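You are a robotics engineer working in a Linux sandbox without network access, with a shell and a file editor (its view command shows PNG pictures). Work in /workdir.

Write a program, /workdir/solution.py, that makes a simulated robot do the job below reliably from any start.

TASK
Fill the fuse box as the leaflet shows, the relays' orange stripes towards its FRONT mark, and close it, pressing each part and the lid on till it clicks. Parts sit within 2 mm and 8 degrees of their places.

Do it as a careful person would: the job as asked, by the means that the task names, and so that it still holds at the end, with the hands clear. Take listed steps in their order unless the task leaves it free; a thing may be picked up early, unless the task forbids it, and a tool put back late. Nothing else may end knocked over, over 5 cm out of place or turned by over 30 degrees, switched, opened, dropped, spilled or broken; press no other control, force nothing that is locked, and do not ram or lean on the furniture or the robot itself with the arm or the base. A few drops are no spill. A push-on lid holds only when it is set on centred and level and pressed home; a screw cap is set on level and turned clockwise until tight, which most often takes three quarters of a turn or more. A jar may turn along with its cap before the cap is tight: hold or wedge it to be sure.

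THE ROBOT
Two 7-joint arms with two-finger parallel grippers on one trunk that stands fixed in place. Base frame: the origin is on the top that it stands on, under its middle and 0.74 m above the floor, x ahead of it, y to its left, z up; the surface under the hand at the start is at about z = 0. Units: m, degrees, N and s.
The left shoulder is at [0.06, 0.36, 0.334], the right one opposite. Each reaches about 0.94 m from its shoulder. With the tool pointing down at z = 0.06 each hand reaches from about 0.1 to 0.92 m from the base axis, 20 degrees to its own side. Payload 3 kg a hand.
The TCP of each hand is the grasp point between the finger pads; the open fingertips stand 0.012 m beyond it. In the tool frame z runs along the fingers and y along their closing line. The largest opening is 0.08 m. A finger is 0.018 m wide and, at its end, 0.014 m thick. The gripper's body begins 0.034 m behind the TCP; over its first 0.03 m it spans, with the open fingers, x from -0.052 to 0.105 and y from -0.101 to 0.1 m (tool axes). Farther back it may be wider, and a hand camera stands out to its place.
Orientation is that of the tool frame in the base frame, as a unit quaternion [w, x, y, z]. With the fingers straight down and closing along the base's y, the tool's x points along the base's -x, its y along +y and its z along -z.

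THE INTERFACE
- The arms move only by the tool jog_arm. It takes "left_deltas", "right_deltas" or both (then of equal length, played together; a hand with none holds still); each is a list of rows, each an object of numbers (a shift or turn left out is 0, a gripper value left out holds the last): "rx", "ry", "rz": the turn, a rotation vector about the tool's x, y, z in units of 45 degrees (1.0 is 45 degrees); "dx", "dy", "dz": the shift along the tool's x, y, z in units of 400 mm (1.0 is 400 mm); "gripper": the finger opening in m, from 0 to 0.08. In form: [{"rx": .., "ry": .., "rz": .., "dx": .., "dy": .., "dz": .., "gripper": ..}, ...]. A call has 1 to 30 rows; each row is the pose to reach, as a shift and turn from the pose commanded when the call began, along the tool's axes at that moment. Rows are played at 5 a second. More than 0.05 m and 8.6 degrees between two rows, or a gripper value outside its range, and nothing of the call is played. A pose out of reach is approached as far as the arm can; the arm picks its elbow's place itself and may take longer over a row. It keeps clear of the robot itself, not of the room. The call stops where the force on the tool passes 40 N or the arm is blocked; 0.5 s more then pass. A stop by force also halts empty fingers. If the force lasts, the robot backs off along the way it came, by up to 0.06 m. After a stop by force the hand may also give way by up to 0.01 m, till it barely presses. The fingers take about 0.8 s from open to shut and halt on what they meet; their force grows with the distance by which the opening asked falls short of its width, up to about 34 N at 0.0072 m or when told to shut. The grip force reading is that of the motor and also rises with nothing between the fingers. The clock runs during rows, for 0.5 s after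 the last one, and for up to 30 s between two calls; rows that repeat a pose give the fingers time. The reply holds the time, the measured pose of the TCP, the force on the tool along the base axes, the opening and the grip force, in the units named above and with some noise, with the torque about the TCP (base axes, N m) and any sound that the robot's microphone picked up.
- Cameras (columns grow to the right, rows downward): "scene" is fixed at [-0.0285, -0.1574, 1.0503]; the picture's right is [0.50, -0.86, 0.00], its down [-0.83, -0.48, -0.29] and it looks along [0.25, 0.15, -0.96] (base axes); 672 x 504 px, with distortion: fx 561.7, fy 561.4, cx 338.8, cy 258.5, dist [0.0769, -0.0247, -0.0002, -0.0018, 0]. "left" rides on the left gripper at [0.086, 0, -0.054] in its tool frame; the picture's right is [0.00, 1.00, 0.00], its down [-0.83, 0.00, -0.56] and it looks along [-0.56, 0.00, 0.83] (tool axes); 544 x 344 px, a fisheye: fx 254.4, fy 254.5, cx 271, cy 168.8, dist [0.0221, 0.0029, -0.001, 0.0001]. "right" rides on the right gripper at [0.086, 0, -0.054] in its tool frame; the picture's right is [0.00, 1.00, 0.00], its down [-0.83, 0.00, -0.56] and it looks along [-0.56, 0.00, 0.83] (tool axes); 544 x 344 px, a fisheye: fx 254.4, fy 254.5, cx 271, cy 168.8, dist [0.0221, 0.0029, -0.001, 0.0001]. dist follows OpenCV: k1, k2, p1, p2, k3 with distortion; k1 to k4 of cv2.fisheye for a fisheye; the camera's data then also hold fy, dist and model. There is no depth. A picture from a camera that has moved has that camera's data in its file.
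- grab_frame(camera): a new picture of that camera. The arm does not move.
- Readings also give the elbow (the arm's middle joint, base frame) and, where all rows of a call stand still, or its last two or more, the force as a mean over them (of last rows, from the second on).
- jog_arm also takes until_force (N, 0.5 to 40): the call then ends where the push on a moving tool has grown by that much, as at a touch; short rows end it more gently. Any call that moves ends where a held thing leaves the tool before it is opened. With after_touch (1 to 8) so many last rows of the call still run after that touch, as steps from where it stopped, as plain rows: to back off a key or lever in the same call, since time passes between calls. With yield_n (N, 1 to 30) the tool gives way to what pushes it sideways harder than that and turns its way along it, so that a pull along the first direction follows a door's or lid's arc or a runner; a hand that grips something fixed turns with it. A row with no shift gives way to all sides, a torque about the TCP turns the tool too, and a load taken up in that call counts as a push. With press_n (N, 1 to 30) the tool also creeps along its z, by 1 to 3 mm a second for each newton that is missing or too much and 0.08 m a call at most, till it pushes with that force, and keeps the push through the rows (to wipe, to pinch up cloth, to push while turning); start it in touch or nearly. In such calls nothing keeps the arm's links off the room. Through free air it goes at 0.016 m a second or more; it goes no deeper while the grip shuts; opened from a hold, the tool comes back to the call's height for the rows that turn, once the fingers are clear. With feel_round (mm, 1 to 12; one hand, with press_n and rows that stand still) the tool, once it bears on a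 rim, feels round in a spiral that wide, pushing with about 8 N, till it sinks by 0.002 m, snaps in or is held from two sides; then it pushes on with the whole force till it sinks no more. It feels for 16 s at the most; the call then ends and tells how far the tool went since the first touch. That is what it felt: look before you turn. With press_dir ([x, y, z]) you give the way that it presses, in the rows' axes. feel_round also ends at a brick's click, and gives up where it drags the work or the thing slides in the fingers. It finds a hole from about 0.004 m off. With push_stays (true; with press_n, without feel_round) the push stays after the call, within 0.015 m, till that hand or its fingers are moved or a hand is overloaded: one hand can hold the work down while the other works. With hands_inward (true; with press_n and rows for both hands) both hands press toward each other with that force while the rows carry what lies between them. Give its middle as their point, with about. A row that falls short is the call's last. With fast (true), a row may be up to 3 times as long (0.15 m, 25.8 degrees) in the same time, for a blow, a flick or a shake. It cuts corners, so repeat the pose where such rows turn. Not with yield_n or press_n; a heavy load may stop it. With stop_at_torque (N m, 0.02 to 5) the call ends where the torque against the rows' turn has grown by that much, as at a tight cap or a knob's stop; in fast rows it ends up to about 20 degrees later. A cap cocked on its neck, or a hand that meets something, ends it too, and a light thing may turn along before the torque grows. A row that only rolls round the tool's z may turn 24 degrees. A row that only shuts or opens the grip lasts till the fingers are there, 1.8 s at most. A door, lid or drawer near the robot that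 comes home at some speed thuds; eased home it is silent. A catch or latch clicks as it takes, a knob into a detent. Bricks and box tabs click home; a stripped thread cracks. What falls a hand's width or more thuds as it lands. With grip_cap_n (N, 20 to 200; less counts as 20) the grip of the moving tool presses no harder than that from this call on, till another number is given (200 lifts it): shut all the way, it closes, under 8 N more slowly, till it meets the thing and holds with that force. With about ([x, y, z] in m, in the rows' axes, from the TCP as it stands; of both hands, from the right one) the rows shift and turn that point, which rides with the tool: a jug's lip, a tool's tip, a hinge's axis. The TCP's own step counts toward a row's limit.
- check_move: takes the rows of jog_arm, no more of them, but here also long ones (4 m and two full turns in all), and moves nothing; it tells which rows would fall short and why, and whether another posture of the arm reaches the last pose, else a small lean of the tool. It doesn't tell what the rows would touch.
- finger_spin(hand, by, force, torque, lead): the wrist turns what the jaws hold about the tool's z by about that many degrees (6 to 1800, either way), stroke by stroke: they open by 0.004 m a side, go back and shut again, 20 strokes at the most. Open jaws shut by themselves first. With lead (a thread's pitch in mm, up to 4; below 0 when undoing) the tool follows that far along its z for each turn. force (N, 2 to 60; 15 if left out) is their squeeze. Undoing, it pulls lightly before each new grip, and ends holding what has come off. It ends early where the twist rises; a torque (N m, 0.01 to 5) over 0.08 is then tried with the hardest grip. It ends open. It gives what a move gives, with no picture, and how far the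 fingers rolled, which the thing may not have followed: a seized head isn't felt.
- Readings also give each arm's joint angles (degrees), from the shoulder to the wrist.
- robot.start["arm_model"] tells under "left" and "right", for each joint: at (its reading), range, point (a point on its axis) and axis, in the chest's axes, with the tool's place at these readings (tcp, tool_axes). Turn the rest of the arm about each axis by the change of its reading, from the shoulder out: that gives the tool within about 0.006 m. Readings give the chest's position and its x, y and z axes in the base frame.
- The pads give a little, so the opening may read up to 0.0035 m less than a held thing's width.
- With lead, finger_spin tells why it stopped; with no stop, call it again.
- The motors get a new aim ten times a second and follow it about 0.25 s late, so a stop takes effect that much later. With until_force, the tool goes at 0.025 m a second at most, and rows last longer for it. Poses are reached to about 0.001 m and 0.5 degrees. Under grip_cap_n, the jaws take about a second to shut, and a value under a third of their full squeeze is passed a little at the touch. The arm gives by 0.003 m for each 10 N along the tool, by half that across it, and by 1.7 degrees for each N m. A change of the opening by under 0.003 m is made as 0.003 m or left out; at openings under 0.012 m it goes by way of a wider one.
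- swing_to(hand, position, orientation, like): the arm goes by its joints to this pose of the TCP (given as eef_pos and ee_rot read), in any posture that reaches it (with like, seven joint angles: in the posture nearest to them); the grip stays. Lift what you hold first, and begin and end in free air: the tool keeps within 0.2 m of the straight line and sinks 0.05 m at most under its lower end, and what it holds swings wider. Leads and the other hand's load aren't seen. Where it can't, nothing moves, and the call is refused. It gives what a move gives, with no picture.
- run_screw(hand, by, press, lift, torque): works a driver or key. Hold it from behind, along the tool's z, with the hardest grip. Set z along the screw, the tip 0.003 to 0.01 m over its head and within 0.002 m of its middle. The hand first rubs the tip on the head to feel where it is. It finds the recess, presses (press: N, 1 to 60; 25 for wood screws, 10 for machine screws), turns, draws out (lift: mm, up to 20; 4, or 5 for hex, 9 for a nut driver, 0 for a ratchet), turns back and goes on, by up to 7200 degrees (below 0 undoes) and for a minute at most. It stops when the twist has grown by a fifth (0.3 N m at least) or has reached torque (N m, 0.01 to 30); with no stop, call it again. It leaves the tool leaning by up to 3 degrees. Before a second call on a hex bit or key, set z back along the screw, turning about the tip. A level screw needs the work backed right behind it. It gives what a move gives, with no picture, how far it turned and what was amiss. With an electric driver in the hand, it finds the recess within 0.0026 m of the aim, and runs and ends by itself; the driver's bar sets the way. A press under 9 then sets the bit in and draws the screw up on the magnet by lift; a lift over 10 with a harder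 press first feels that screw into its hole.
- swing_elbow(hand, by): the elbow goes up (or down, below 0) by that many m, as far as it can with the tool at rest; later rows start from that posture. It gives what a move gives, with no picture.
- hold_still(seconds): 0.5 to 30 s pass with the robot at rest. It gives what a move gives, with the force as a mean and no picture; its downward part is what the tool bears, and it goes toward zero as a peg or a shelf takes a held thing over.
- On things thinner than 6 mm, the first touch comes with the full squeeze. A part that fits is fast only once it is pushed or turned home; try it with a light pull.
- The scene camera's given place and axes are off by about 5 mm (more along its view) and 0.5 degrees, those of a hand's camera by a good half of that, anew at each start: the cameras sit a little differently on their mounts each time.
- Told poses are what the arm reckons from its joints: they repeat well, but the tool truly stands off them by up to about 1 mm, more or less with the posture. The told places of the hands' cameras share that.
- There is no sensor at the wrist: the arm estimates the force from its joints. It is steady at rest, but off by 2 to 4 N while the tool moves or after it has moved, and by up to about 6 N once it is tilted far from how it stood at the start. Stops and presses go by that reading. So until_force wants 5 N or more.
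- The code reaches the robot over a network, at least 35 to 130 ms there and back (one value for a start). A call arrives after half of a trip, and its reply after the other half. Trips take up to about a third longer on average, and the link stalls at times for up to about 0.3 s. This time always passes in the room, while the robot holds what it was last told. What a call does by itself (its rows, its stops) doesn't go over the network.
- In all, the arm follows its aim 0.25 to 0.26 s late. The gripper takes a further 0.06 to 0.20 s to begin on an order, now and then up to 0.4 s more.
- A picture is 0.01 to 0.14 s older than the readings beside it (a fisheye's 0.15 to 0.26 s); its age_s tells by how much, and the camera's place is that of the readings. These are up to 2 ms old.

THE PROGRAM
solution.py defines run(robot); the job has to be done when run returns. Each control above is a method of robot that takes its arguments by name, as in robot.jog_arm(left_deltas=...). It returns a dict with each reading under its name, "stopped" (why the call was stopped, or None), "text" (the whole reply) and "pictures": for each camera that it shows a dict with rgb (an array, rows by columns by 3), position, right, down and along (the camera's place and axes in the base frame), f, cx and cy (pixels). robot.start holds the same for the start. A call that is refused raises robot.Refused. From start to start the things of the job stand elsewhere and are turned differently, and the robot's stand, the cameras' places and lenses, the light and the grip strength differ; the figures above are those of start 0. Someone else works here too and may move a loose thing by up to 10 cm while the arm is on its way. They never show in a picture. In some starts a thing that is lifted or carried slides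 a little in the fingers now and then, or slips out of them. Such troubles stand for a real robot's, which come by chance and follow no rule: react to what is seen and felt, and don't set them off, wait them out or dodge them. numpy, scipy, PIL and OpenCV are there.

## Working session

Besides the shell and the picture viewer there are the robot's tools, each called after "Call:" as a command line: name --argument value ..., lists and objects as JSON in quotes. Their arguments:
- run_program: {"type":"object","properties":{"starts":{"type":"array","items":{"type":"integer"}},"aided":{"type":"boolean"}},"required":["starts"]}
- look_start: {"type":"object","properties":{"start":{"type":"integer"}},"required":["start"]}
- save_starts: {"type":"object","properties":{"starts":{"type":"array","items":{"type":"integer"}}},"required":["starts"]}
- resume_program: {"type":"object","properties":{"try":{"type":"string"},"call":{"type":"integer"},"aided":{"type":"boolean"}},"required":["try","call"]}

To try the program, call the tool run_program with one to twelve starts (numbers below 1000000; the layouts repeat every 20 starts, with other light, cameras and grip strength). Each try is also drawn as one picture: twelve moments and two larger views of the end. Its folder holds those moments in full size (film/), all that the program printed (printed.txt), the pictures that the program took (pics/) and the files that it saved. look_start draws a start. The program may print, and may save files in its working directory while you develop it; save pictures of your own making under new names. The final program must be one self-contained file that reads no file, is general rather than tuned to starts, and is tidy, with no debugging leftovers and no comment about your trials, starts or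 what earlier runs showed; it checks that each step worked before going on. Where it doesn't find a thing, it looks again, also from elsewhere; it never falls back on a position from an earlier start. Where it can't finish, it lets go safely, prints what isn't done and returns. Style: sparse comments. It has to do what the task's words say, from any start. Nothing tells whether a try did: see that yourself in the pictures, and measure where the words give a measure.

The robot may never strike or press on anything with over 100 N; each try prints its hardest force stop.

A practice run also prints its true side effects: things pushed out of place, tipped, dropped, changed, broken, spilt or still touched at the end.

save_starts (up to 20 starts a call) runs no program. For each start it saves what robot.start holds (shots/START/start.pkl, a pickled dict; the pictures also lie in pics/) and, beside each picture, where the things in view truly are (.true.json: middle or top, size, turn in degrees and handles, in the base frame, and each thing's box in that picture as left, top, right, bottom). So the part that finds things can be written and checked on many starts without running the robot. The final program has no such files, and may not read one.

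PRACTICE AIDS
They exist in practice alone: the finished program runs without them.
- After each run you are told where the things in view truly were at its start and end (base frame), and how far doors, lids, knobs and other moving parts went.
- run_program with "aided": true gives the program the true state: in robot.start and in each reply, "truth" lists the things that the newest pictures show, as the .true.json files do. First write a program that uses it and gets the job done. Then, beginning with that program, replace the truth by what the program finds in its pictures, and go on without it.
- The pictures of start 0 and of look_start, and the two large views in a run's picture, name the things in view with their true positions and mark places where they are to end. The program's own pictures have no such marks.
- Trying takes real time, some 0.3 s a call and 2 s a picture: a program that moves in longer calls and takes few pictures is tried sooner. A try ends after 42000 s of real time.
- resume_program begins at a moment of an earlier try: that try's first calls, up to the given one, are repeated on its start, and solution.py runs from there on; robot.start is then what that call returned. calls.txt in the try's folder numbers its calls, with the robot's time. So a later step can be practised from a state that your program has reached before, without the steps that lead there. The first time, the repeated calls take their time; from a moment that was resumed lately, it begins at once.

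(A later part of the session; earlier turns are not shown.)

```bash
cd /workdir; cat src/f_plan.py src/g_find.py
```

```text
# ---------------------------------------------------------------- planning grasps

PASS_BITE, RUN_UP, LEANS = 5.5, 130, (0, 15, 30)
PAD = grid((-9, 9), [0], (-8, TIP)).reshape(-1, 3)
STAGES = grid(range(-50, 180, 25), range(-240, 240, 25), [0]).reshape(-1, 3)


class Grasp:
    """The tool's pose in a part's frame, the part's width between the pads, and what speaks against it."""

    def __init__(self, tool, width, cost=0):
        self.tool, self.width, self.cost = tool, width, cost
        self.axis = np.abs(tool.R[:, 1]).argmax()

    def opening(self, gap):
        return max(round(self.width + 2 * gap), 12)


@cache
def top_grasps(kind, bite, lean=0):
    """Ways to take a part by its top, with the tool upright or leaning away from its camera."""
    tool = Pose((lean / 4.6 - 9, 0, bite + lean / 30), turn(Y, lean)) @ Pose((9, 0, -TIP))
    return [Grasp(Pose(R=turn(Z, yaw) @ DOWN) @ tool, width, 4 / np.sqrt(bite * min(length, 18)) + lean / 50)
            for yaws, (length, width) in (((0, 180), kind.size[:2]), ((90, -90), kind.size[1::-1]))
            for yaw in yaws if width < 40]


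@cache
def side_grasps(kind, up):
    """Ways to take a part from above however it lies: a list for each attitude of the tool, firmest first."""
    up, found = np.array(up), []
    down, foot = -np.sign(up) * (np.abs(up) == np.abs(up).max()), (kind.corners @ up).min()
    for across, sign, tilt in product(np.eye(3), (1, -1), (0, 15, -15, 30, -30)):
        if abs(up @ across) > 0.3 or (kind is BLADE and across[2]):
            continue
        size = np.where(across * Z, kind.height, kind.size)
        ticks = [[0] if along else np.arange(0.25 - half, half, 0.5) for along, half in zip(across, kind.body.half)]
        face = kind.body.pose @ grid(*ticks).reshape(-1, 3)
        ahead = turn(across, tilt) @ down
        R, alike = np.c_[np.cross(sign * across, ahead), sign * across, ahead], []
        for offset, height in product(np.arange(-16, 16.1, 0.8), (0.8, 3.5, 7, 10, 13.5)):
            tool = Pose(offset * R[:, 0] - Z * size / 2, R)
            tool += down * ((tool @ PAD @ up).min() - foot - height)
            x, _, z = (tool.inv @ face).T
            area = np.sum((np.abs(x) < 8.5) & (z < TIP - 0.7) & (z > -8)) / 4
            cost = 4 / np.sqrt(np.clip(area, 1, 150)) + abs(tilt) / 150 + abs(offset) / 100
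            if area >= max(14, len(face) / 32):
                alike.append(Grasp(tool, size @ across, cost + 0.4 * across[2] + 0.1 * (height < 2)))
        found.append(sorted(alike, key=lambda grasp: grasp.cost))
    return found


@cache
def giving_grasps(kind, up, taking):
    """Those of the side grasps that leave the top free for a second hand."""
    taker = taking.tool @ hand_points(taking.opening(3))

    def has_room(grasp):
        hand = fingers(grasp.width) + fingers(grasp.opening(3)) + PALM
        return clearance(hand, grasp.tool.inv @ taker) > 1

    low = [[grasp for grasp in alike if (grasp.tool @ PAD)[:, 2].max() < -PASS_BITE - 1.2]
           for alike in side_grasps(kind, up)]
    return [list(filter(has_room, alike)) for alike in low if any(map(has_room, alike[::5] + alike[-1:]))]


def fingertips_on(point, R):
    """The tool's pose with its closed fingertips on a point: flat, or by their lower edge where it leans."""
    edge = -9 * np.sign(R[2, 0]) * (abs(R[2, 0]) > 0.1)
    return Pose(point - R @ (edge, 0, TIP), R)


def higher(solids, level):
    return [solid for solid in solids if solid.corners()[:, 2].max() > level + 0.5]


def stands(pose):
    return pose.R[2, 2] > 0.87


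def up_in(pose):
    return tuple(pose.R[2].round(2) + 0)


@dataclass
class Plan:
    """An arm takes the part to its socket, to the other hand, or to a goal in the kit's frame."""
    action: str
    cost: float
    arm: Arm
    grasp: Grasp
    gap: float
    goal: Pose = None
    taking: Grasp = None
    meeting: Pose = None


def cheapest(plans, limit=np.inf):
    return min((plan for plan in plans if plan.cost < limit), key=lambda plan: plan.cost, default=None)


class Planner(Bench):
    """Chooses who takes a part and how: straight to its socket, by way of the other hand, or aside first."""

    def finger_gap(self, pose, grasp, solids):
        """The widest gap beside the part with which the hand comes down freely; 0 where it can't."""
        tool = pose @ grasp.tool
        for gap in (4, 2.5, 1.5):
            points = hand_points(grasp.opening(gap))
            if all(clearance(solids, (tool + rise * Z) @ points) > 0.6 for rise in (0, 6)):
                return gap
        return 0

    def free_grasps(self, part, pose, attitudes, solids):
        """For each attitude of the tool and each arm: the best free grasp, its gap and its cost."""
        pose = self.kit @ pose
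        for alike in filter(None, attitudes):
            strain = [self.toil(arm, [pose @ alike[0].tool])[0] for arm in self.arms]
            free = ((grasp, gap) for grasp in alike if (gap := self.finger_gap(pose, grasp, solids)))
            if min(strain) < 3 and (best := min(islice(free, 5), key=lambda f: f[0].cost + 0.5 / f[1], default=None)):
                grasp, gap = best
                worn = sum(0.5 * (other is grasp) + 0.25 * (other.axis == grasp.axis) for other in part.failed)
                yield from ((arm, grasp, gap, s + 2 * grasp.cost + 1 / gap + worn)
                            for arm, s in zip(self.arms, strain) if s < 3)

    def socket_option(self, part, arm, grasp):
        """The strain and the part's place for the easier way round in which it fits its socket."""
        goals, solids = [self.box @ place for place in part.places], self.obstacles(but=part)
        strain = self.toil(arm, [goal @ grasp.tool for goal in goals]) + (0, 0.3)[:len(goals)]
        strain += [0 if self.finger_gap(goal, grasp, solids) > 2 else np.inf for goal in goals]
        return strain.min(), part.places[strain.argmin()]

    def fitting_grasp(self, part, arm, tool):
        """Of the top grasps that close the same way as this tool, the best for the socket, with its strain."""
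        grasps = [max(top_grasps(part.kind, part.kind.bite, lean), key=lambda grasp: grasp.tool.R[:, 1] @ tool.R[:, 1])
                  for lean in LEANS]
        strain = [self.socket_option(part, arm, grasp)[0] + 2 * grasp.cost for grasp in grasps]
        return min(strain), grasps[np.argmin(strain)]

    @cache
    def meeting(self, giver, giving, taking):
        """The strain and the part's pose at which both hands hold it most easily."""
        apart = (giving.tool.R - taking.tool.R)[:, 2] * np.sign(giver.home.p[1])
        facing = Rotation.align_vectors([-Y], [apart])[0].as_matrix()
        poses = [Pose((x, 0, z), turn(Z, yaw) @ turn(X, lean) @ turn(Y, roll) @ facing)
                 for x, z in ((380, 300), (450, 360), (self.kit.p[0] + 270, 340)) for roll in range(0, 360, 20)
                 for yaw, lean in ((0, 0), (20, 0), (-20, 0), (0, 20), (0, -20))]
        hands = (giver, giving), (self.other(giver), taking)
        strain = sum(share * self.ease(arm, [pose @ grasp.tool @ Pose(-back * Z) for pose in poses])[1]
                     for arm, grasp in hands for back, share in ((0, 1), (RUN_UP, 0.2)))
        for index in np.argsort(strain)[:20]:
            points = np.concatenate([poses[index] @ grasp.tool @ (hand_points(20) - back * Z)
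                                     for _, grasp in hands for back in (0, RUN_UP)])
            if clearance(self.room + ROBOT, points) > 15:
                return strain[index], poses[index]
        return np.inf, None

    def direct_plans(self, part, pose, solids, leans):
        attitudes = [[grasp] for lean in leans for grasp in top_grasps(part.kind, part.kind.bite, lean)]
        for arm, grasp, gap, cost in self.free_grasps(part, pose, attitudes if stands(pose) else [], solids):
            yield Plan("fit", cost + self.socket_option(part, arm, grasp)[0], arm, grasp, gap)

    def pass_plans(self, part, pose, solids):
        for taking in top_grasps(part.kind, PASS_BITE):
            onward = cache(lambda arm: self.fitting_grasp(part, self.other(arm), taking.tool)[0])
            attitudes = giving_grasps(part.kind, up_in(pose), taking)
            for arm, grasp, gap, cost in self.free_grasps(part, pose, attitudes, solids):
                if onward(arm) < 3.5:
                    strain, meeting = self.meeting(arm, grasp, taking)
                    yield Plan("pass", cost + strain + onward(arm), arm, grasp, gap, taking=taking, meeting=meeting)

    def plan_fitting(self, part, pose, solids):
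        """The best way from this pose into the socket, or None."""
        return (cheapest(self.direct_plans(part, pose, solids, LEANS[:1]), 3)
                or cheapest(self.direct_plans(part, pose, solids, LEANS), 5)
                or cheapest(self.pass_plans(part, pose, solids), 7.5))

    def free_poses(self, part, pose, solids):
        """Poses like this one, but on the freest spots of the board, each with a cost."""
        flat = laid_flat(part.kind, pose + -(pose @ part.kind.body.pose.p), [BOARD])
        standing = higher(solids, BOARD_TOP)
        room = [clearance(standing, self.kit @ (spot + [BOARD_TOP * Z]), 40) for spot in STAGES]
        return [(Pose(STAGES[i], turn(Z, yaw)) @ flat, (40 - room[i]) / 15)
                for i in np.argsort(room)[:-25:-1] for yaw in range(0, 360, 30)]

    def plan_aside(self, part, now, later):
        """A way to lift the part to a free spot from which it can be fitted later, or None."""
        kind, plans = part.kind, []
        goals = self.free_poses(part, part.pose, later)
        grasps = self.free_grasps(part, part.pose, side_grasps(kind, up_in(part.pose)), now)
        for arm, grasp, gap, cost in sorted(grasps, key=lambda g: g[3])[:3]:
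            strain = self.toil(arm, [self.kit @ goal @ grasp.tool for goal, _ in goals])
            plans += [Plan("aside", cost + s + more, arm, grasp, gap, goal)
                      for (goal, more), s in zip(goals, strain) if s < 2]
        up = up_in(goals[0][0])
        onward = top_grasps(kind, kind.bite) if stands(goals[0][0]) else [
            alike[0] for taking in top_grasps(kind, PASS_BITE) for alike in giving_grasps(kind, up, taking)]
        roomy = (plan for plan in sorted(plans, key=lambda plan: plan.cost)
                 if self.finger_gap(self.kit @ plan.goal, plan.grasp, later) > 2
                 and any(self.finger_gap(self.kit @ plan.goal, grasp, later) > 2 for grasp in onward))
        workable = (replace(plan, cost=plan.cost + following.cost) for plan in islice(roomy, 40)
                    if (following := self.plan_fitting(part, plan.goal, later)))
        return cheapest(islice(workable, 5))

    def drag_shifts(self, part, solids):
        """Free straight ways along its floor that leave the part easier to take, the best first."""
        skin = np.concatenate([solid.skin(2) for solid in part.solids(part.pose)])
        middle = part.pose @ part.kind.body.pose.p
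        shifts = [0 * X] + [far * turn(Z, angle) @ X for angle in range(0, 360, 15) for far in (10, 16, 24, 34, 50)]

        def room(shift):
            return clearance(solids, self.kit @ (skin + shift), 17)

        def access(grasp):
            tools = [self.kit @ (part.pose @ grasp.tool + shift) for shift in shifts]
            toil = np.min([self.toil(arm, tools) for arm in self.arms], 0)
            return [clearance(solids, tool @ hand_points(grasp.opening(3)), 5) for tool in tools] - 4 * toil.clip(0, 3)

        grasps = [alike[0] for alike in side_grasps(part.kind, up_in(part.pose)) if alike]
        worth, ranked = list(map(room, shifts)) + np.max([access(grasp) for grasp in grasps] or [0], 0), []
        for shift, gain in zip(shifts, worth - worth[0]):
            if gain > 2 and floor_under(middle + 1.5 * shift, [BOARD]) == floor_under(middle, [BOARD]):
                leeway = min(room(shift * share) for share in np.arange(3, norm(shift), 2) / norm(shift))
                if leeway > min(room(0) - 0.1, 1):
                    ranked.append((gain + 4 * min(leeway, 2.5) - norm(shift) / 6, shift))
        return [shift for _, shift in sorted(ranked, key=lambda entry: -entry[0])]

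    def plan_drag(self, part, solids):
        """A way to draw the part out of a tight spot under the closed fingertips, or None."""
        pose = self.kit @ part.pose
        heights = (pose @ part.kind.corners)[:, 2]
        top, solids = np.r_[(pose @ part.kind.body.pose.p)[:2], heights.max()], higher(solids, heights.min() + 2)
        offsets = sorted(grid(*[range(-8, 9, 2)] * 2, [0]).reshape(-1, 3), key=norm)[:49]

        def ways(shift, margin):
            for lean, yaw in product((0, 20, -20), range(0, 360, 15)):
                tool = fingertips_on(top, self.kit.R @ turn(Z, yaw) @ DOWN @ turn(Y, lean))
                for offset in offsets:
                    path = [tool + self.kit.R @ (offset + shift * share) for share in np.linspace(0, 1, 5)]
                    if all(clearance(solids, spot @ hand_points(0), 3) > margin for spot in path):
                        cost, grasp = abs(lean) / 25 + norm(offset) / 6, Grasp(pose.inv @ path[0], 0)
                        yield from (Plan("drag", cost + self.toil(arm, path).max(), arm, grasp, 0, part.pose + shift)
                                    for arm in self.arms)
                        break

        choices = product((1.5, 0.7), self.drag_shifts(part, solids)[:6])
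        return next(filter(None, (cheapest(ways(shift, margin), 5) for margin, shift in choices)), None)


# ---------------------------------------------------------------- taking stock

ZONES = ((10, -215), (150, -205), (42, 200))
LID_REST = Pose((155, 0, 52))


class Stock(Planner):
    """Keeps track of where each part lies."""

    def __init__(self, robot):
        super().__init__(robot)
        self.parts = leaflet_plan()
        self.lid = self.parts[-1]

    def floors(self, part):
        floors = [BOARD] + [Solid.standing(*holder.pose.p[:2], 10, 10, 0, floor) for _, holder, floor in HOLDERS]
        shell = self.lid.solids(self.where(self.lid))[1:] if self.lid.pose and part is not self.lid else []
        return [s.placed(self.kit) for s in floors] + [s.placed(self.box) for s in BOX] + shell

    def sights(self, views, part, more=()):
        things = self.obstacles(but=part) + [s.placed(self.box) for s in PRINT] + list(more)
        return [Sight(view, things) for view in views]

    def views_from(self, choices):
        """A picture for each list of poses, where an arm can take one of them."""
        shots, views = list(filter(None, map(self.easiest, choices))), []
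        busy = max(self.arms, key=lambda arm: arm.pose.gap(arm.home)[0])
        for arm, pose in sorted(shots, key=lambda shot: shot[0] is not busy):
            with suppress(Setback):
                views.append(self.look_from(arm, pose))
        return views

    def views_around(self, spots, height=120):
        """Pictures of each spot from as many of four sides as the arms can reach."""
        shifts = ((0, 0, 0), (50, 0, 0), (50, 60, 0), (50, -60, 0), (100, 0, 0))
        return self.views_from([self.upright(x, y, height, side + yaw) @ Pose(shift)
                                for shift in shifts for yaw in (0, 30, -30)]
                               for x, y in spots for side in (-90, 0, 90, 180))

    def check_box(self):
        """Look from above for where the box and the board are now."""
        for yaw in (0, 90, -90, 180):
            for view in self.views_from([[self.upright(20, 0, 180, yaw)]]):
                for guess in (self.box, find_box(view)):
                    box, count = fit_labels(view, guess, leeway=(8, 8, 1, 0.1, 0.1, 2))
                    print("box", count, box.p - self.box.p, box.p - self.kit.p)  #dbg
                    if count > 6:
                        self.box = levelled(box)
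                        return self.follow_board(view)

    def follow_board(self, view):
        sights = self.sights([view], None)
        starts = [self.box] + [self.kit] * int(self.kit.gap(self.box)[0] < 4)
        fits = [snap(FITTINGS, start, sights, (2, 2, 0.02, 0.02, 0.02, 1)) for start in starts]
        print("board", [(round(s), (self.kit.inv @ k).p) for s, k in fits])  #dbg
        self.kit = levelled(max(fits, key=lambda fit: fit[0])[1])

    def survey(self):
        """Find the parts that stand in the holders, then those that lie about."""
        self.lid.pose = LID_REST
        views = self.views_around(ZONES)
        sights, guesses = self.sights(views, None), []
        for kind, holder, floor in HOLDERS:
            pose = Pose((*holder.pose.p[:2], floor + kind.height))
            near = nearest(sights, self.kit @ pose.p)
            guesses += [(part.quality(self.kit @ pose, near), part, pose) for part in self.parts if part.kind is kind]
        for quality, part, pose in sorted(guesses, key=lambda guess: -guess[0]):
            if quality > -0.3 and not part.pose and all(other.pose is not pose for other in self.parts):
                part.pose = pose
        for part in self.parts:
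            if not part.pose:
                self.find(part, views, (40, 0), (210, 380))

    def find(self, part, views, middle, reach):
        """Search the pictures for the part within a reach of a point of the kit's plan; its last pose is favoured."""
        sights, floors, guesses = self.sights(views, part), self.floors(part), []
        for spot in likely_spots(part, sights, floors, self.kit @ (*middle, 0), reach):
            if near := nearest(sights, spot + 8 * Z):
                guesses.append((*resting_pose(part, near, floors, spot), near))
        if part.pose and (near := nearest(sights, self.where(part).p)):
            score, pose = part.settle(self.where(part), near, ROOM[:1])
            guesses.append((1.1 * score, pose, near))
        found = [(score, part.snap(pose, near, (1, 1, 1, 2, 2, 2)))
                 for score, pose, near in guesses if part.quality(pose, near) > 0.25]
        part.pose = self.at_rest(part, max(found, key=lambda f: f[0])[1]) if found else None
        print("find", part.name, len(views), [round(f[0]) for f in found], part.pose and (part.pose.p, part.pose.R[:, 2], part.pose.R[:, 0]))  #dbg
        return bool(found)

    def at_rest(self, part, pose):
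        """A measured pose in the kit's frame; what lies nearly flat lies quite flat."""
        flat = laid_flat(part.kind, pose, self.floors(part))
        off, skew = pose.gap(flat)
        return self.kit.inv @ (flat if off < 2.5 and skew < 6 else pose)

    def search(self, part):
        """Look for a part round where it was last, then all over the table."""
        if part.pose:
            pose, last = self.kit @ part.pose, (part.pose @ part.kind.body.pose.p)[:2]
            views = self.views_around([last])
            if self.find(part, views, last, (110, 110)):
                return
            with suppress(Setback):
                part.pose = self.at_rest(part, self.measure(part, pose, self.sights(views, part), least=0.15))
                return
        wide = self.views_around([(60, -190), (60, 190), (20, 0)], 230)
        for spot in likely_spots(part, self.sights(wide, part), self.floors(part), self.kit @ (40, 0, 0), (300, 480)):
            spot = (self.kit.inv @ spot)[:2]
            if self.find(part, self.views_around([spot]), spot, (50, 50)):
                return
        raise Setback(f"the {part.name} is nowhere to be seen")

    def measure(self, part, pose, sights, flat=False, least=0.1):
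        """The part's exact pose from close pictures, given one that is nearly right; flat, it keeps its height."""
        if not sights:
            raise Setback(f"no picture shows the {part.name}")
        middle, free = part.kind.body.pose.p, np.where(flat, (1, 1, 0.02, 0.02, 0.02, 1), 1)
        rough = part.fit(pose, sights, ROOM[:1], free * (1.5, 1.5, 0.7, 1, 1, 3), 2)[1]
        near = rough if pose.gap(rough)[1] > 6 else pose + (rough @ middle - pose @ middle)
        fine = part.snap(near, sights, (free.reshape(2, 3) @ pose.R ** 2).ravel() * (1, 1, 1, 2, 2, 2))
        quality = part.quality(fine, sights)
        print("measure", part.name, "flat" * int(flat), "q%.2f" % quality, "rough", (rough.p - pose.p).round(1), turn_of(rough.R @ pose.R.T).round(1), "fine", (fine.p - pose.p).round(1), turn_of(fine.R @ pose.R.T).round(1))  #dbg
        off, skew = pose.gap(fine)
        if quality < least or off > 6 or skew > (12 if flat else 25):
            raise Setback(f"the {part.name} is not where it was seen")
        return fine
```

```bash
cd /workdir; cat src/h_job.py; ps aux | grep -E "plantest|python" | head
```

```text
# ---------------------------------------------------------------- handling the parts

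# Where a part is offered to its socket, along and across the pads.
OFFERS = ((0, 0), (1.6, 0), (-1.6, 0), (0, 1.2), (0, -1.2), (3.2, 0), (-3.2, 0))
# Tries at pressing a part home: the radius and force of a wiggle that frees it, then the push.
PRESSES = ((0, 0, 28), (2, 7, 28), (3.5, 7, 28), (2, 20, 28), (5, 7, 35), (3.5, 14, 37))


def squared(kind, held, width):
    """A part's pose in the tool's frame once the pads have centred and aligned it."""
    across = held.R[:, np.abs(held.R[1]).argmax()]
    R = Rotation.align_vectors([Y * np.sign(across[1])], [across])[0].as_matrix() @ held.R
    middle = -Z * (kind.height if width == kind.height else kind.size[2]) / 2
    return Pose((held @ middle) * (1, 0, 1) - R @ middle, R)


def turned_to(kind, pose, R):
    """The pose with its body's middle in the same place, but in another attitude."""
    return Pose(pose @ kind.body.pose.p - R @ kind.body.pose.p, R)


class Job(Stock):
    def __init__(self, robot):
        super().__init__(robot)
        self.load = None

    def hold(self, arm, part, pose, width):
        self.load, part.pose = (arm, part, squared(part.kind, arm.pose.inv @ pose, width)), None
        print("held", self.load[2].p, turn_of(self.load[2].R @ DOWN))  #dbg

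    def sight_in(self, arm, part, tool, opening):
        """Come to stand over a grasp, looking at the part from the side and from above."""
        over = standing_off(tool)
        aside = [over @ Pose(shift * X) for shift in (-55, -35, 25)]
        self.travel(arm, next(compress(aside, self.strain(arm, aside, opening) < 3), over), grip=opening)
        sights = self.sights([arm.look()], part)
        if part.quality(self.where(part), sights) < -0.5:
            raise Setback(f"the {part.name} is not where it was seen")
        arm.move(over)
        arm.move(tool @ Pose(-Z * 32), 10)
        return sights + self.sights([arm.look()], part)

    def approach(self, part, plan):
        """Measure the part from over it; gives its pose and the tool's."""
        arm, pose, opening = plan.arm, self.where(part), plan.grasp.opening(plan.gap) * bool(plan.gap)
        self.take_turn(arm)
        sights = self.sight_in(arm, part, pose @ plan.grasp.tool, opening)
        print("first %.2f" % part.quality(pose, sights[:1]))  #dbg
        fine = self.measure(part, pose, sights, flat=np.abs(pose.R[2]).max() > 1 - 1e-7)
        pose = turned_to(part.kind, fine, turn(Z, turn_of(fine.R @ pose.R.T)[2]) @ pose.R)
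        tool = pose @ plan.grasp.tool
        if stands(pose):
            pose = part.right_way_round(pose, sights)
        part.pose = self.kit.inv @ pose
        return pose, tool

    def close_on(self, arm, part, tool, width):
        for shift in (0, 1.6, -1.6):
            arm.move(tool @ Pose((shift, 0, -16)), 8)
            goal = tool @ Pose(shift * X)
            if not arm.touch(goal, 6) or arm.pose.gap(goal)[0] < (4.5 if part is self.lid else 2):
                return self.squeeze(arm, part, width)
        arm.move(tool @ Pose(-Z * 30))
        raise Setback(f"the fingers met something beside the {part.name}")

    def squeeze(self, arm, part, width):
        arm.grip(0)
        if not -3.6 < arm.opening - width < 1.2:
            arm.grip(width + 8)
            raise Setback(f"the fingers did not close on the {part.name}")

    def pick(self, part, plan):
        """Take the part up; tells whether it had to be worked loose."""
        pose, tool = self.approach(part, plan)
        self.close_on(plan.arm, part, tool, plan.grasp.width)
        self.hold(plan.arm, part, pose, plan.grasp.width)
        tool = plan.arm.aim
        stuck = plan.arm.touch(tool + 12 * Z, 8)
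        if stuck:
            self.work_loose(tool, plan.grasp.width)
        return stuck

    def work_loose(self, tool, width):
        """Twist the held part to and fro under a pull too light to raise the board, taking it anew in between."""
        arm, part, held = self.load
        twists = [Pose(tool.p, turn(Z, angle) @ tool.R) for angle in (0,) * 4 + (7, 14, 7, 0, -7, -14, -7, 0) * 3]
        for _ in range(8):
            arm.press(twists, -8)
            print("twist %.1f" % arm.over(tool), arm.force)  #dbg
            if arm.over(tool) > 12:
                arm.aim = Pose(arm.pose.p, tool.R)
                return
            arm.play([Pose(arm.pose.p, tool.R)] * 3, [None] + [width + 8] * 2)
            self.load, part.pose = None, self.kit.inv @ tool @ held
            arm.move(tool, 3)
            self.squeeze(arm, part, width)
            self.hold(arm, part, tool @ held, width)
        self.let_go(tool @ held)
        raise Setback(f"the {part.name} is stuck")

    def carry(self, pose):
        """Bring the held part to a pose."""
        arm, part, held = self.load
        self.travel(arm, pose @ held.inv, part.solids(held))
        if arm.opening < 2:
            raise Slipped(f"the {part.name} slipped out of the fingers")

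    def let_go(self, pose, rises=(4, 11, 18, 18)):
        arm, part, _ = self.load
        eased, opening = Pose(arm.pose.p, arm.aim.R), max(arm.opening + 7, 13)
        arm.play([eased + rise * Z for rise in (0, 0, 0, *rises)], [None] * 2 + [opening] * (1 + len(rises)))
        self.load, part.pose = None, self.kit.inv @ pose

    def lower(self, pose):
        arm, _, held = self.load
        self.carry(pose + 12 * Z)
        arm.touch(pose @ held.inv + -9 * Z)

    def set_down(self, pose):
        self.lower(pose)
        self.let_go(pose)

    def parking(self, attitude, tools):
        """A free place on the board for the held part where its hand easily takes these poses on it."""
        arm, part, _ = self.load
        if part is self.lid:
            rests = [self.kit @ LID_REST @ Pose(R=turn(Z, yaw)) for yaw in (0, 180)]
            return min(rests, key=lambda rest: (rest @ tools[0]).gap(arm.pose)[1])
        poses, costs = zip(*self.free_poses(part, attitude, self.obstacles()))
        poses = [self.kit @ pose for pose in poses]
        costs += sum(self.strain(arm, [pose @ tool + 10 * Z for pose in poses], 40) for tool in tools)
        if np.isinf(costs).all():
            raise Setback(f"no place to put the {part.name} down")
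        return poses[np.argmin(costs + np.array([(pose @ tools[0]).gap(arm.pose)[1] / 600 for pose in poses]))]

    def regrip(self):
        """Stand the held part on the board and take it anew, upright and at a known depth."""
        arm, part, held = self.load
        grasp = self.fitting_grasp(part, arm, held.inv)[1]
        pose = self.parking(Pose(), [held.inv, grasp.tool])
        self.lower(pose)
        print("regrip touch %.1f" % arm.over(pose @ held.inv))  #dbg
        pose += (arm.pose @ held.p - pose.p) * (1, 1, 0)
        self.let_go(pose, rises=[0])
        arm.move(pose @ grasp.tool, 3)
        self.squeeze(arm, part, grasp.width)
        self.hold(arm, part, pose, grasp.width)
        with suppress(Setback):
            sights = self.sights([arm.look()], part)
            pose = part.right_way_round(self.measure(part, pose, sights, flat=True), sights)
            self.hold(arm, part, pose, grasp.width)
        arm.move(arm.aim + 18 * Z, 6)

    def drag(self, part, plan):
        arm, shift = plan.arm, self.kit.R @ (plan.goal.p - part.pose.p)
        _, tool = self.approach(part, plan)
        arm.move(tool + 16 * Z, 8)
        arm.touch(tool + -3 * Z)
        if arm.over(tool) < 2.5 and arm.rest_on(tool) < 2.5:
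            arm.touch(arm.aim + shift, 7)
        part.pose += self.kit.R.T @ (arm.pose.p - tool.p) * (1, 1, 0)
        arm.move(arm.aim + 20 * Z)
        self.check_box()
        self.search(part)

    def hand_over(self, plan):
        giver, part, held = self.load
        taker, opening = self.other(giver), plan.taking.opening(4)
        tool = plan.meeting @ plan.grasp.tool
        self.travel(giver, tool @ Pose(-100 * Z), part.solids(held))
        self.travel(taker, plan.meeting @ plan.taking.tool @ Pose(-RUN_UP * Z), grip=opening)
        giver.move(tool)
        pose, views = giver.pose @ held, []
        for offset in ((-55, 0, -50), (0, 0, -32)):
            taker.move(pose @ plan.taking.tool @ Pose(offset))
            views.append(taker.look())
        hand = [solid.placed(giver.pose, "grey") for solid in fingers(giver.opening) + PALM]
        sights = self.sights(views, part, hand)
        with suppress(Setback):
            fine = self.measure(part, pose, sights, least=0)
            pose = fine if pose.gap(fine)[1] > 4 else turned_to(part.kind, fine, pose.R)
        self.close_on(taker, part, pose @ plan.taking.tool, plan.taking.width)
        self.hold(taker, part, part.right_way_round(pose, sights), plan.taking.width)
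        giver.grip(plan.grasp.opening(3))
        giver.move(giver.aim @ Pose(-15 * Z), 8)
        giver.move(giver.aim @ Pose(-110 * Z))
        self.take_turn(taker)

    def line_up(self):
        """Bring the held part over its socket and find the box anew from there; gives the part's goal."""
        arm, part, held = self.load
        strain, place = self.socket_option(part, arm, Grasp(held.inv + 2 * Z, arm.opening + 1))
        if strain > 4:
            raise Setback(f"the {part.name} does not go in the way it is held")
        for rise in (8, 55):
            self.carry(self.box @ place + (part.depth + rise) * Z)
            view = arm.look()
            hiding = self.obstacles() + part.solids(view.tool @ held)[:1 if part.kind is LID else None]
            box, count = self.lettering.fit(view, self.box, hiding)
            print("insert", part.name, arm.side, "labels", count, box.p - self.box.p, box.p - self.kit.p, turn_of(box.R @ self.kit.R.T))  #dbg
            if count >= 4:
                self.box = levelled(box)
                self.follow_slide(view)
                return self.box @ place
        raise Setback("the box is not where it was")

    def follow_slide(self, view):
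        """Allow for how far the held part is seen to have slid down between the pads."""
        arm, part, held = self.load
        pose, sights, drops = view.tool @ held, self.sights([view], part), np.arange(-2, 6, 0.25)[:, None] * Z
        rough = drops[part.rate(pose.p - drops, np.tile(pose.R, (len(drops), 1, 1)), sights).argmax()]
        slide = (pose.p - part.snap(pose + -rough, sights, (0.02, 0.02, 1, 0.02, 0.02, 0.02)).p)[2]
        print("slide %.1f" % slide)  #dbg
        self.load = arm, part, held + -max(slide - 0.5, 0) * view.tool.R[2]

    def offer(self, goal):
        """Lower the held part with a light push, also a little aside; gives the tool's goal where it goes in."""
        arm, part, held = self.load
        home, heights = goal @ held.inv, []
        across = home.R[:, 1] * (1, 1, 0)
        for along_pads, across_pads in OFFERS:
            spot = home + along_pads * np.cross(Z, across) + across_pads * across
            arm.move(spot + (part.depth + 3 + 3 * bool(heights)) * Z)
            heights.append(arm.rest_on(spot))
            print("offer", (along_pads, across_pads), "%.1f" % heights[-1])  #dbg
            if heights[-1] < max(part.kind.entry + 0.4, heights[0] - 1.8):
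                return spot
        arm.move(home + (part.depth + 8) * Z)

    def insert(self):
        """Set the held part into its socket, let go of it, and press it home."""
        arm, part, _ = self.load
        home = self.offer(goal := self.line_up())
        if not home and part.kind is not LID:
            self.regrip()
            home = self.offer(goal := self.line_up())
        if not home:
            raise Setback(f"the {part.name} does not find its socket")
        stuck = max(arm.over(home) - 1, 2)
        arm.press([home] * 6, 20)
        print("pressed %.1f" % arm.over(home), self.link.clicked)  #dbg
        if arm.over(home) > stuck:
            arm.wiggle(home, 14, 1.6)
            arm.press([home] * 4, 21)
        self.let_go(goal + max(arm.over(home), 0) * Z)
        self.press_home(arm, part, goal, arm.aim.R)

    def press_home(self, arm, part, goal, R):
        """Press on the part with the closed fingertips till it clicks."""
        top = fingertips_on(goal.p, R)
        log = []  #dbg
        arm.grip(0)
        arm.move(top + arm.over(top) * Z)
        if arm.rest_on(top) < part.kind.entry + 0.3 or self.link.clicked:
            log.append("f%.1f" % arm.over(top))  #dbg
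            for radius, light, force in PRESSES:
                if radius:
                    arm.wiggle(top, light, radius)
                arm.push(top, force)
                log.append("t%.1f%s" % (arm.over(top), "*" * self.link.clicked))  #dbg
                if self.link.clicked and arm.over(top) < 0.8:
                    break
        part.pose = self.kit.inv @ goal + arm.over(top) * Z
        part.home, self.link.clicked = self.link.clicked or abs(arm.over(top)) < 0.4, False
        print("RESULT", part.name, arm.side, *log, "e%.1f" % arm.over(top), "HOME" if part.home else "FAILED")  #dbg
        arm.move(top + (arm.over(top) + 14) * Z)
        if not part.home:
            raise Setback(f"the {part.name} did not click home")

    def press_again(self, part):
        """Where the part already stands in its socket, press it home; tells whether it did stand there."""
        for goal in [self.box @ place for place in part.places]:
            off = self.where(part).p - goal.p
            if norm(off[:2]) < 2 and off[2] < part.kind.entry - 0.5 and goal.gap(self.where(part))[1] < 7:
                tops = [fingertips_on(goal.p + 18 * Z, goal.R @ grasp.tool.R)
                        for lean in LEANS for grasp in top_grasps(part.kind, part.kind.bite, lean)]
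                strain = np.array([self.strain(arm, tops, 0) for arm in self.arms]) + np.linspace(0, 1, len(tops))
                arm, top = self.arms[strain.min(1).argmin()], tops[strain.min(0).argmin()]
                self.take_turn(arm)
                self.travel(arm, top, grip=0)
                self.press_home(arm, part, goal, top.R)
        return part.home

    def plan(self, part, now, later):
        plan = self.plan_aside(part, now, later)
        if not plan or plan.cost > 6.5:
            plan = self.plan_drag(part, now) or plan
        if not plan:
            raise Setback(f"no way to take the {part.name}")
        return plan

    def advance(self, part, plan):
        print("PLAN", part.name, plan.action, plan.arm.side, "%.1f" % plan.cost)  #dbg
        if plan.action == "drag":
            return self.drag(part, plan)
        part.failed.append(plan.grasp)
        loosened = self.pick(part, plan)
        part.failed.pop()
        if plan.action == "aside":
            return self.set_down(self.kit @ plan.goal)
        if plan.action == "pass":
            self.hand_over(plan)
        if plan.action == "pass" or loosened:
            self.regrip()
        self.insert()

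    def come_clear(self):
        """Draw back after a setback and put down what is held."""
        for arm in self.arms:
            arm.aim = arm.pose
            if arm.pose.gap(arm.home)[0] > 10:
                with suppress(Setback):
                    arm.move(arm.aim @ Pose(-30 * Z), 8)
        if self.load:
            arm, _, held = self.load
            self.take_turn(arm)
            self.set_down(self.parking(Pose(R=DOWN) @ held, [held.inv]))

    def persist(self, part, step):
        """Repeat a step for a part until it reports success, recovering from setbacks."""
        trouble = None if part.pose else "unseen"
        for _ in range(15):
            try:
                if trouble:
                    self.come_clear()
                    self.check_box()
                    self.search(part)
                    trouble = None
                if step(part):
                    return
            except Setback as setback:
                trouble = setback
                print(f"Setback: {setback}.")
                if self.load and (isinstance(setback, Slipped) or self.load[0].opening < 2):
                    (arm, _, held), self.load = self.load, None
                    part.pose = self.kit.inv @ laid_flat(part.kind, arm.pose @ held, self.floors(part))
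        raise Setback(f"the {part.name} could not be fitted ({trouble})")

    def prepare(self):
        """Calibrate, starting over after a setback, and take stock."""
        for tries_left in (2, 1, 0):
            try:
                self.register()
                return self.survey()
            except Setback:
                if not tries_left:
                    raise
                self.come_clear()
                self.withdraw()

    def make_room(self, part):
        """Move a lying part that could not be taken once the box fills up."""
        filled, now = [FILLED_BOX.placed(self.box)], self.obstacles(but=part)
        later = self.obstacles(but=part, gone=self.parts[:self.parts.index(part)]) + filled
        if stands(part.pose) or self.plan_fitting(part, part.pose, later) or self.plan_aside(part, later, later):
            return True
        self.advance(part, self.plan(part, now, now + filled))

    def fit(self, part):
        if not part.home and not self.press_again(part):
            solids = self.obstacles(but=part)
            self.advance(part, self.plan_fitting(part, part.pose, solids) or self.plan(part, solids, solids))
        return part.home

    def withdraw(self):
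        """Leave what is still held on the nearest support below, and take both hands clear."""
        if self.load:
            arm, _, held = self.load
            arm.aim = arm.pose
            arm.touch(arm.aim + -arm.aim.p[2] * Z)
            self.let_go(arm.pose @ held)
        for arm in sorted(self.arms, key=lambda arm: arm.pose.p[2]):
            self.travel(arm, arm.home)


def run(robot):
    job = Job(robot)
    try:
        job.prepare()
        for step, part in product((job.make_room, job.fit), job.parts):
            job.persist(part, step)
    except Setback as setback:
        print(f"Stopped: {setback}. Not fitted:", ", ".join(part.name for part in job.parts if not part.home))
        with suppress(Setback):
            job.come_clear()
    with suppress(Setback):
        job.withdraw()
agent    14424  0.0  0.0   4320  2664 ?        S    05:30   0:00 grep -E plantest|python
```

```bash
cd /workdir; cat dev/exp_drop.py; echo ------; cat dev/hook.py; echo ------; cat dev/plantest.py; echo -----; cat dev/load.py; cat build.sh
```

```text
_pick, _persist = Job.pick, Job.persist
DROPPED = set()
def pick(self, part, plan):
    out = _pick(self, part, plan)
    rng = np.random.default_rng([int(abs(self.kit.p[0]) * 1000), self.parts.index(part)])
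    if part not in DROPPED and (rng.random() < 0.55 or part is self.lid):
        DROPPED.add(part)
        arm = plan.arm
        way = (self.box @ part.place).p - arm.aim.p
        way[2] = 0
        far = rng.choice([0, 0, 30, 70, 110])
        arm.move(arm.aim + 50 * Z)
        if far:
            self.travel(arm, arm.aim + way / norm(way) * far, part.solids(self.load[2]))
        print("TESTDROP", part.name, far, (self.kit.inv @ arm.pose).p.round())
        arm.grip(arm.opening + 12)
        raise Slipped("test drop of the " + part.name)
    return out
def persist(self, part, step):
    try:
        _persist(self, part, step)
    except Setback as e:
        print("GAVE UP", e, show=True)
        with suppress(Setback):
            self.come_clear()
Job.pick, Job.persist = pick, persist
------


import pickle, time, traceback, builtins
_LOGF = []
def print(*a, show=False, **k):
    if not _LOGF: _LOGF.append(open('log.txt', 'w'))
    builtins.print(*a, file=_LOGF[0], flush=True)
    if show or (str(a[0]).startswith(('Setback', 'Stopped')) and 'test' not in a[0]): builtins.print(*a)
np.set_printoptions(precision=2, suppress=True, linewidth=200)
LOG = dict(views=[], notes=[])
_call, _look = Link.call, Arm.look
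TRUTH = {}
NCALL = [0]
def call(self, name, **kw):
    try:
        r = _call(self, name, **kw)
    except Setback as e:
        NCALL[0] += 1; print('  REFUSED', e); raise
    NCALL[0] += 1
    if name == 'grab_frame': TRUTH['last'] = r.get('truth')
    elif name == 'check_move':
        if 'short' in r['text']: print('  check', r['text'][:130])
    else:
        hs = [h for h in ('left', 'right') if h + '_deltas' in kw or kw.get('hand') == h]
        for h in hs:
            P = told_pose(r, h)
            heard = [l for l in r['text'].split('\n') if l.startswith('heard')]
            print('  %d %.0fs %s %s%s p%s r%s F%s w%.1f J%s %s %s' % (NCALL[0], r['time_s'], h[0], name[:3], len(kw.get(h + '_deltas', ())), P.p.round(1), turn_of(P.R @ DOWN.T).round(1),
                  np.round(r[h + '_wrist_force']).astype(int), r[h + '_gripper_width'] * 1e3, np.round(r[h + '_joint angles']).astype(int), (r['stopped'] or '')[:110], heard or ''))
    return r
def look(self):
    v = _look(self)
    v.index = len(LOG['views'])
    LOG['views'].append(dict(side=self.side, tool=(v.tool.p, v.tool.R), bias=self.bias.copy(), mount=(self.mount.p, self.mount.R), gains=np.copy(self.gains), opening=v.opening, truth=TRUTH['last'], call=NCALL[0]))
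    print('  %d view %d' % (NCALL[0], v.index))
    return v
Link.call, Arm.look = call, look
_register = Bench.register
def register(self):
    LOG['job'] = None
    _register(self)
    LOG['kit'] = (self.kit.p, self.kit.R)
    LOG['arms'] = {a.side: (a.bias, a.mount.p, a.mount.R) for a in self.arms}
    LOG['first'] = len(LOG['views'])
    print('kit', self.kit.p, turn_of(self.kit.R), [(a.gains, a.bias, a.mount.p, turn_of((CAMERA.inv @ a.mount).R)) for a in self.arms])
Bench.register = register
def _pk(P): return P and (P.p, P.R)
def checkpoint(job, tag):
    LOG.setdefault('states', []).append(dict(tag=tag, call=NCALL[0], kit=_pk(job.kit), box=_pk(job.box), gains=[a.gains for a in job.arms], clicked=job.link.clicked, room=_pk(job.room[0].pose @ ROOM[0].pose.inv), start=START[0],
        parts=[(_pk(p.pose), p.home) for p in job.parts], arms=[(a.bias.copy(), _pk(a.mount), _pk(a.aim)) for a in job.arms],
        load=job.load and (job.arms.index(job.load[0]), job.parts.index(job.load[1]), _pk(job.load[2]))))
    LOG['looks'] = job.lettering.looks
    print('CHECK', len(LOG['states']) - 1, tag, 'call', NCALL[0])
    pickle.dump(LOG, open('log.pkl', 'wb'))
START = [None]
_init = Job.__init__
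JOB = []
def init(self, robot):
    JOB.append(self)
    S = globals().get('STATE')
    if not S:
        START[0] = {k: v for k, v in robot.start.items() if k not in ('pictures', 'truth')}
        return _init(self, robot)
    class R: start = S['start']
    START[0] = S['start']; NCALL[0] = S['call']
    _init(self, R); self.link.robot = robot
    self.link.reading = robot.start if 'left_eef_pos' in robot.start else robot.hold_still(seconds=0.5)
    self.kit = Pose(*S['kit']); self.room = [s.placed(Pose(*S['room'])) for s in ROOM]
    self.box = Pose(*S['box']); self.lettering.looks = S['looks'].astype(np.float32); self.link.clicked = S['clicked']
    for p, (P, h) in zip(self.parts, S['parts']): p.pose, p.home = P and Pose(*P), h
    for a, (b, m, aim) in zip(self.arms, S['arms']): a.bias, a.mount, a.aim = b, Pose(*m), Pose(*aim)
    for a, g in zip(self.arms, S.get('gains', (1, 1))): a.gains = g
    if S['load']: self.load = (self.arms[S['load'][0]], self.parts[S['load'][1]], Pose(*S['load'][2]))
    LOG['kit'] = S['kit']; LOG['first'] = 0
    for a in self.arms: a.home += (S['room'][0][0] + 315 - a.home.p[0]) * X
    self.register = lambda: None
    if S['tag'] != 'survey': self.survey = lambda: None
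Job.__init__ = init
def _wrap(name):
    f = getattr(Job, name)
    def g(self, *a, **k):
        checkpoint(self, ' '.join([name] + [x.name for x in a if isinstance(x, Part)]))
        return f(self, *a, **k)
    setattr(Job, name, g)
for _n in ('survey', 'advance', 'hand_over', 'regrip', 'insert', 'search'): _wrap(_n)
_run = run
def run(robot):
    t = time.time(); c = time.process_time()
    try:
        _run(robot)
        j = JOB[0]
        if 'truth' in robot.start and j.lid.home:
            for yaw in (90, 60):
                if j.views_from([[j.upright(0, 180, 130, yaw)]]):
                    print('LID', [(e['centre'], e['tilt'], e.get('foot_top_z')) for e in TRUTH['last'] if 'lid' in e['name']], j.box.p, show=True)
                    break
    except Exception:
        print(''.join(l for l in traceback.format_exc().splitlines(True) if '~~' not in l and '^^' not in l)[-420:], show=True)
    finally:
        pickle.dump(LOG, open('log.pkl', 'wb')); print('real %.0f cpu %.0f views %d' % (time.time() - t, time.process_time() - c, len(LOG['views'])), show=True)
------
exec(open('/workdir/dev/load.py').read())
A=pickle.load(open('dev/layouts_all.pkl','rb')); A.update(pickle.load(open('dev/layouts.pkl','rb')))
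_S=pickle.load(open('runs/033_start370/log.pkl','rb'))['states'][1]; A['x_start370']=(_S['kit'],[P for P,h in _S['parts']])
class R:
    Refused=Exception
def bench(n):
    r=[k for k in A if int(k.split('start')[1])%20==n][0]
    robot=R(); robot.start=pickle.load(open('shots/%d/start.pkl'%n,'rb'))
    b=Job(robot); kit,ps=A[r]; b.kit=b.box=Pose(*kit); b.room=[s.placed(b.kit) for s in ROOM]
    for p,P in zip(b.parts,ps):
        p.pose=Pose(*P)
        if p.pose.R[2,2]<0.9:
            p.pose=laid_flat(p.kind,p.pose,[BOARD])
    b.parts[-1].pose=Pose((155,0,52))
    return b
def desc(b,p,pl):
    if not pl: return 'NONE'
    t=b.kit@p.pose@pl.grasp.tool
    s='%s %.1f %s op%d/%d gc%.2f yaw%d tilt%d tip%.1f'%(pl.action,pl.cost,pl.arm.side[0],pl.grasp.opening(pl.gap),pl.grasp.width,pl.grasp.cost,np.degrees(np.arctan2(-t.R[1,0],-t.R[0,0])),np.degrees(np.arccos(-t.R[2,2]-1e-9)),(t@np.array([[9,0,TIP],[-9,0,TIP]]))[:,2].min())
    if pl.action in('aside','drag'): s+=' %s'%(((pl.goal@p.kind.body.pose.p)-(pl.action=='drag')*(p.pose@p.kind.body.pose.p)).round())
    if pl.taking: s+=' w%d'%pl.taking.width
    return s
if __name__=='__main__':
  for n in map(int,sys.argv[1:]):
    b=bench(n); out=[]; T=[time.time()]
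    def advance(p,pl):
        if pl.action!='fit' or pl.cost>2.5: print(n,p.name[:12],desc(b,p,pl),'%.0fs'%(time.time()-T[0]))
        else: out.append('%s%.1f'%(pl.arm.side[0],pl.cost))
        p.pose=pl.goal or p.place; p.home=pl.action in('fit','pass'); T[0]=time.time()
    b.advance=advance
    for step in (b.make_room,b.fit):
        for p in b.parts:
            try:
                for _ in range(4):
                    if step(p): break
                else: print(n,p.name,'LOOPS')
            except Setback as e: print(n,'FAIL',e); p.pose=p.place; p.home=True
    print(n,' '.join(out))
-----
import pickle, json, glob, os, re, sys, time
import numpy as np, cv2
np.set_printoptions(precision=2, suppress=True, linewidth=200)
for _f in sorted(glob.glob('/workdir/src/*.py')): exec(compile(open(_f).read(), _f, 'exec'))
def load(run, final=True):
    d = '/workdir/runs/' + run
    L = pickle.load(open(d + '/log.pkl', 'rb'))
    fs = [f for f in sorted(glob.glob(d + '/pics/*.png'), key=lambda f: int(os.path.basename(f).split('_')[0])) if not os.path.basename(f).startswith('000') and 'scene' not in f]
    vs = []
    for f, e in zip(fs, L['views']):
        j = json.load(open(f[:-4] + '.json')); j['rgb'] = cv2.imread(f)[..., ::-1].copy()
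        tool, mount = Pose(*e['tool']), Pose(*e['mount'])
        if final and 'arms' in L:
            b, mp, mR = L['arms'][e['side']]
            tool, mount = tool + (b - e['bias']), Pose(mp, mR)
        v = View(j, tool, mount, e['opening'], e.get('gains', 1)); v.side = e['side']; v.truth = e['truth']; v.file = f; v.index = len(vs); v.entry = e
        vs.append(v)
    if 'gains' not in L['views'][0] and L.get('first'):
        for side in ('left', 'right'):
            g = white_balance([v for v in vs[1:L['first']] if v.side == side], Pose(*L['kit']))
            for v in vs:
                if v.side == side: v.rgb = np.float32(v.rgb * g)
    return L, vs
def tile(ims, cols):
    h = max(i.shape[0] for i in ims); w = max(i.shape[1] for i in ims)
    ims = [np.pad(i, ((0, h - i.shape[0] + 2), (0, w - i.shape[1] + 2), (0, 0))) for i in ims]
    ims += [ims[0] * 0] * (-len(ims) % cols)
    return np.vstack([np.hstack(ims[i:i + cols]) for i in range(0, len(ims), cols)])
def save(im, name='/workdir/v.png'): cv2.imwrite(name, np.clip(im, 0, 255).astype(np.uint8)[..., ::-1])
def crop(v, P, half=24, sc=5, solids=(), dots=()):
    """Perspective crop about a 3D point, half = mm."""
    d = P - v.pose.p; dist = norm(d); a = d / dist
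    r = np.cross(v.pose.R[:, 1], a); r /= norm(r); dn = np.cross(a, r)
    n = int(2 * half * sc); g = (np.arange(n) - (n - 1) / 2) / sc
    pts = P + g[None, :, None] * r + g[:, None, None] * dn
    px = v.project(pts).astype(np.float32)
    im = cv2.remap(np.ascontiguousarray(v.rgb), px[..., 0], px[..., 1], cv2.INTER_CUBIC)
    def to(Q):
        q = Q - v.pose.p; q = q * (dist / (q @ a))[..., None]
        return np.stack([q @ r, q @ dn], -1) * sc + (n - 1) / 2
    for s in solids:
        e = s.pose.inv @ v.pose.p
        for ax in range(3):
            b, c = (ax + 1) % 3, (ax + 2) % 3
            for sb in (-1, 1):
                for sc_ in (-1, 1):
                    if e[b] * sb > s.half[b] or e[c] * sc_ > s.half[c]:
                        u = np.zeros((2, 3)); u[:, b] = sb; u[:, c] = sc_; u[:, ax] = (-1, 1)
                        q = (to(s.pose @ (u * s.half)) * 16).round().astype(int)
                        cv2.line(im, tuple(q[0].tolist()), tuple(q[1].tolist()), (255, 0, 255), 1, cv2.LINE_AA, 4)
    for Q in dots: cv2.circle(im, tuple(to(Q).round().astype(int).tolist()), 3, (0, 255, 255), -1)
    return im
def closest(vs, P, n):
    return sorted([v for v in vs if v.sees(P[None]).all()], key=lambda v: norm(v.pose.p - P))[:n]
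def job_at(run, index):
    L = pickle.load(open('/workdir/runs/%s/log.pkl' % run, 'rb')); S = L['states'][index]
    class R: start = S['start']; Refused = Exception
    j = Job(R); j.kit = Pose(*S['kit']); j.box = Pose(*S.get('box', S['kit'])); j.room = [s.placed(Pose(*S['room'])) for s in ROOM]
    for p, (P, h) in zip(j.parts, S['parts']): p.pose, p.home = P and Pose(*P), h
    for a, (b, m, aim) in zip(j.arms, S['arms']): a.bias, a.mount, a.aim = b, Pose(*m), Pose(*aim)
    for a in j.arms: a.home += (S['room'][0][0] + 315 - a.home.p[0]) * X
    if 'looks' in L: j.lettering.looks = L['looks']
    if S['load']: j.load = (j.arms[S['load'][0]], j.parts[S['load'][1]], Pose(*S['load'][2]))
    return j
def inserts(run):
    L = open('/workdir/runs/%s/log.txt' % run).read().split('\n')
    return [int([l for l in L[:i] if ' view ' in l][-1].split()[-1]) for i, l in enumerate(L) if l.startswith('insert')]
#!/bin/bash
# build.sh [extra dev files...] : sources + extras + logging hook ; build.sh final : sources only
cd /workdir
if [ "$1" = final ]; then cat src/*.py | grep -v '#dbg$' > solution.py; else cat src/*.py "$@" dev/hook.py > solution.py; fi
python -c "import ast;ast.parse(open('solution.py').read())"
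```

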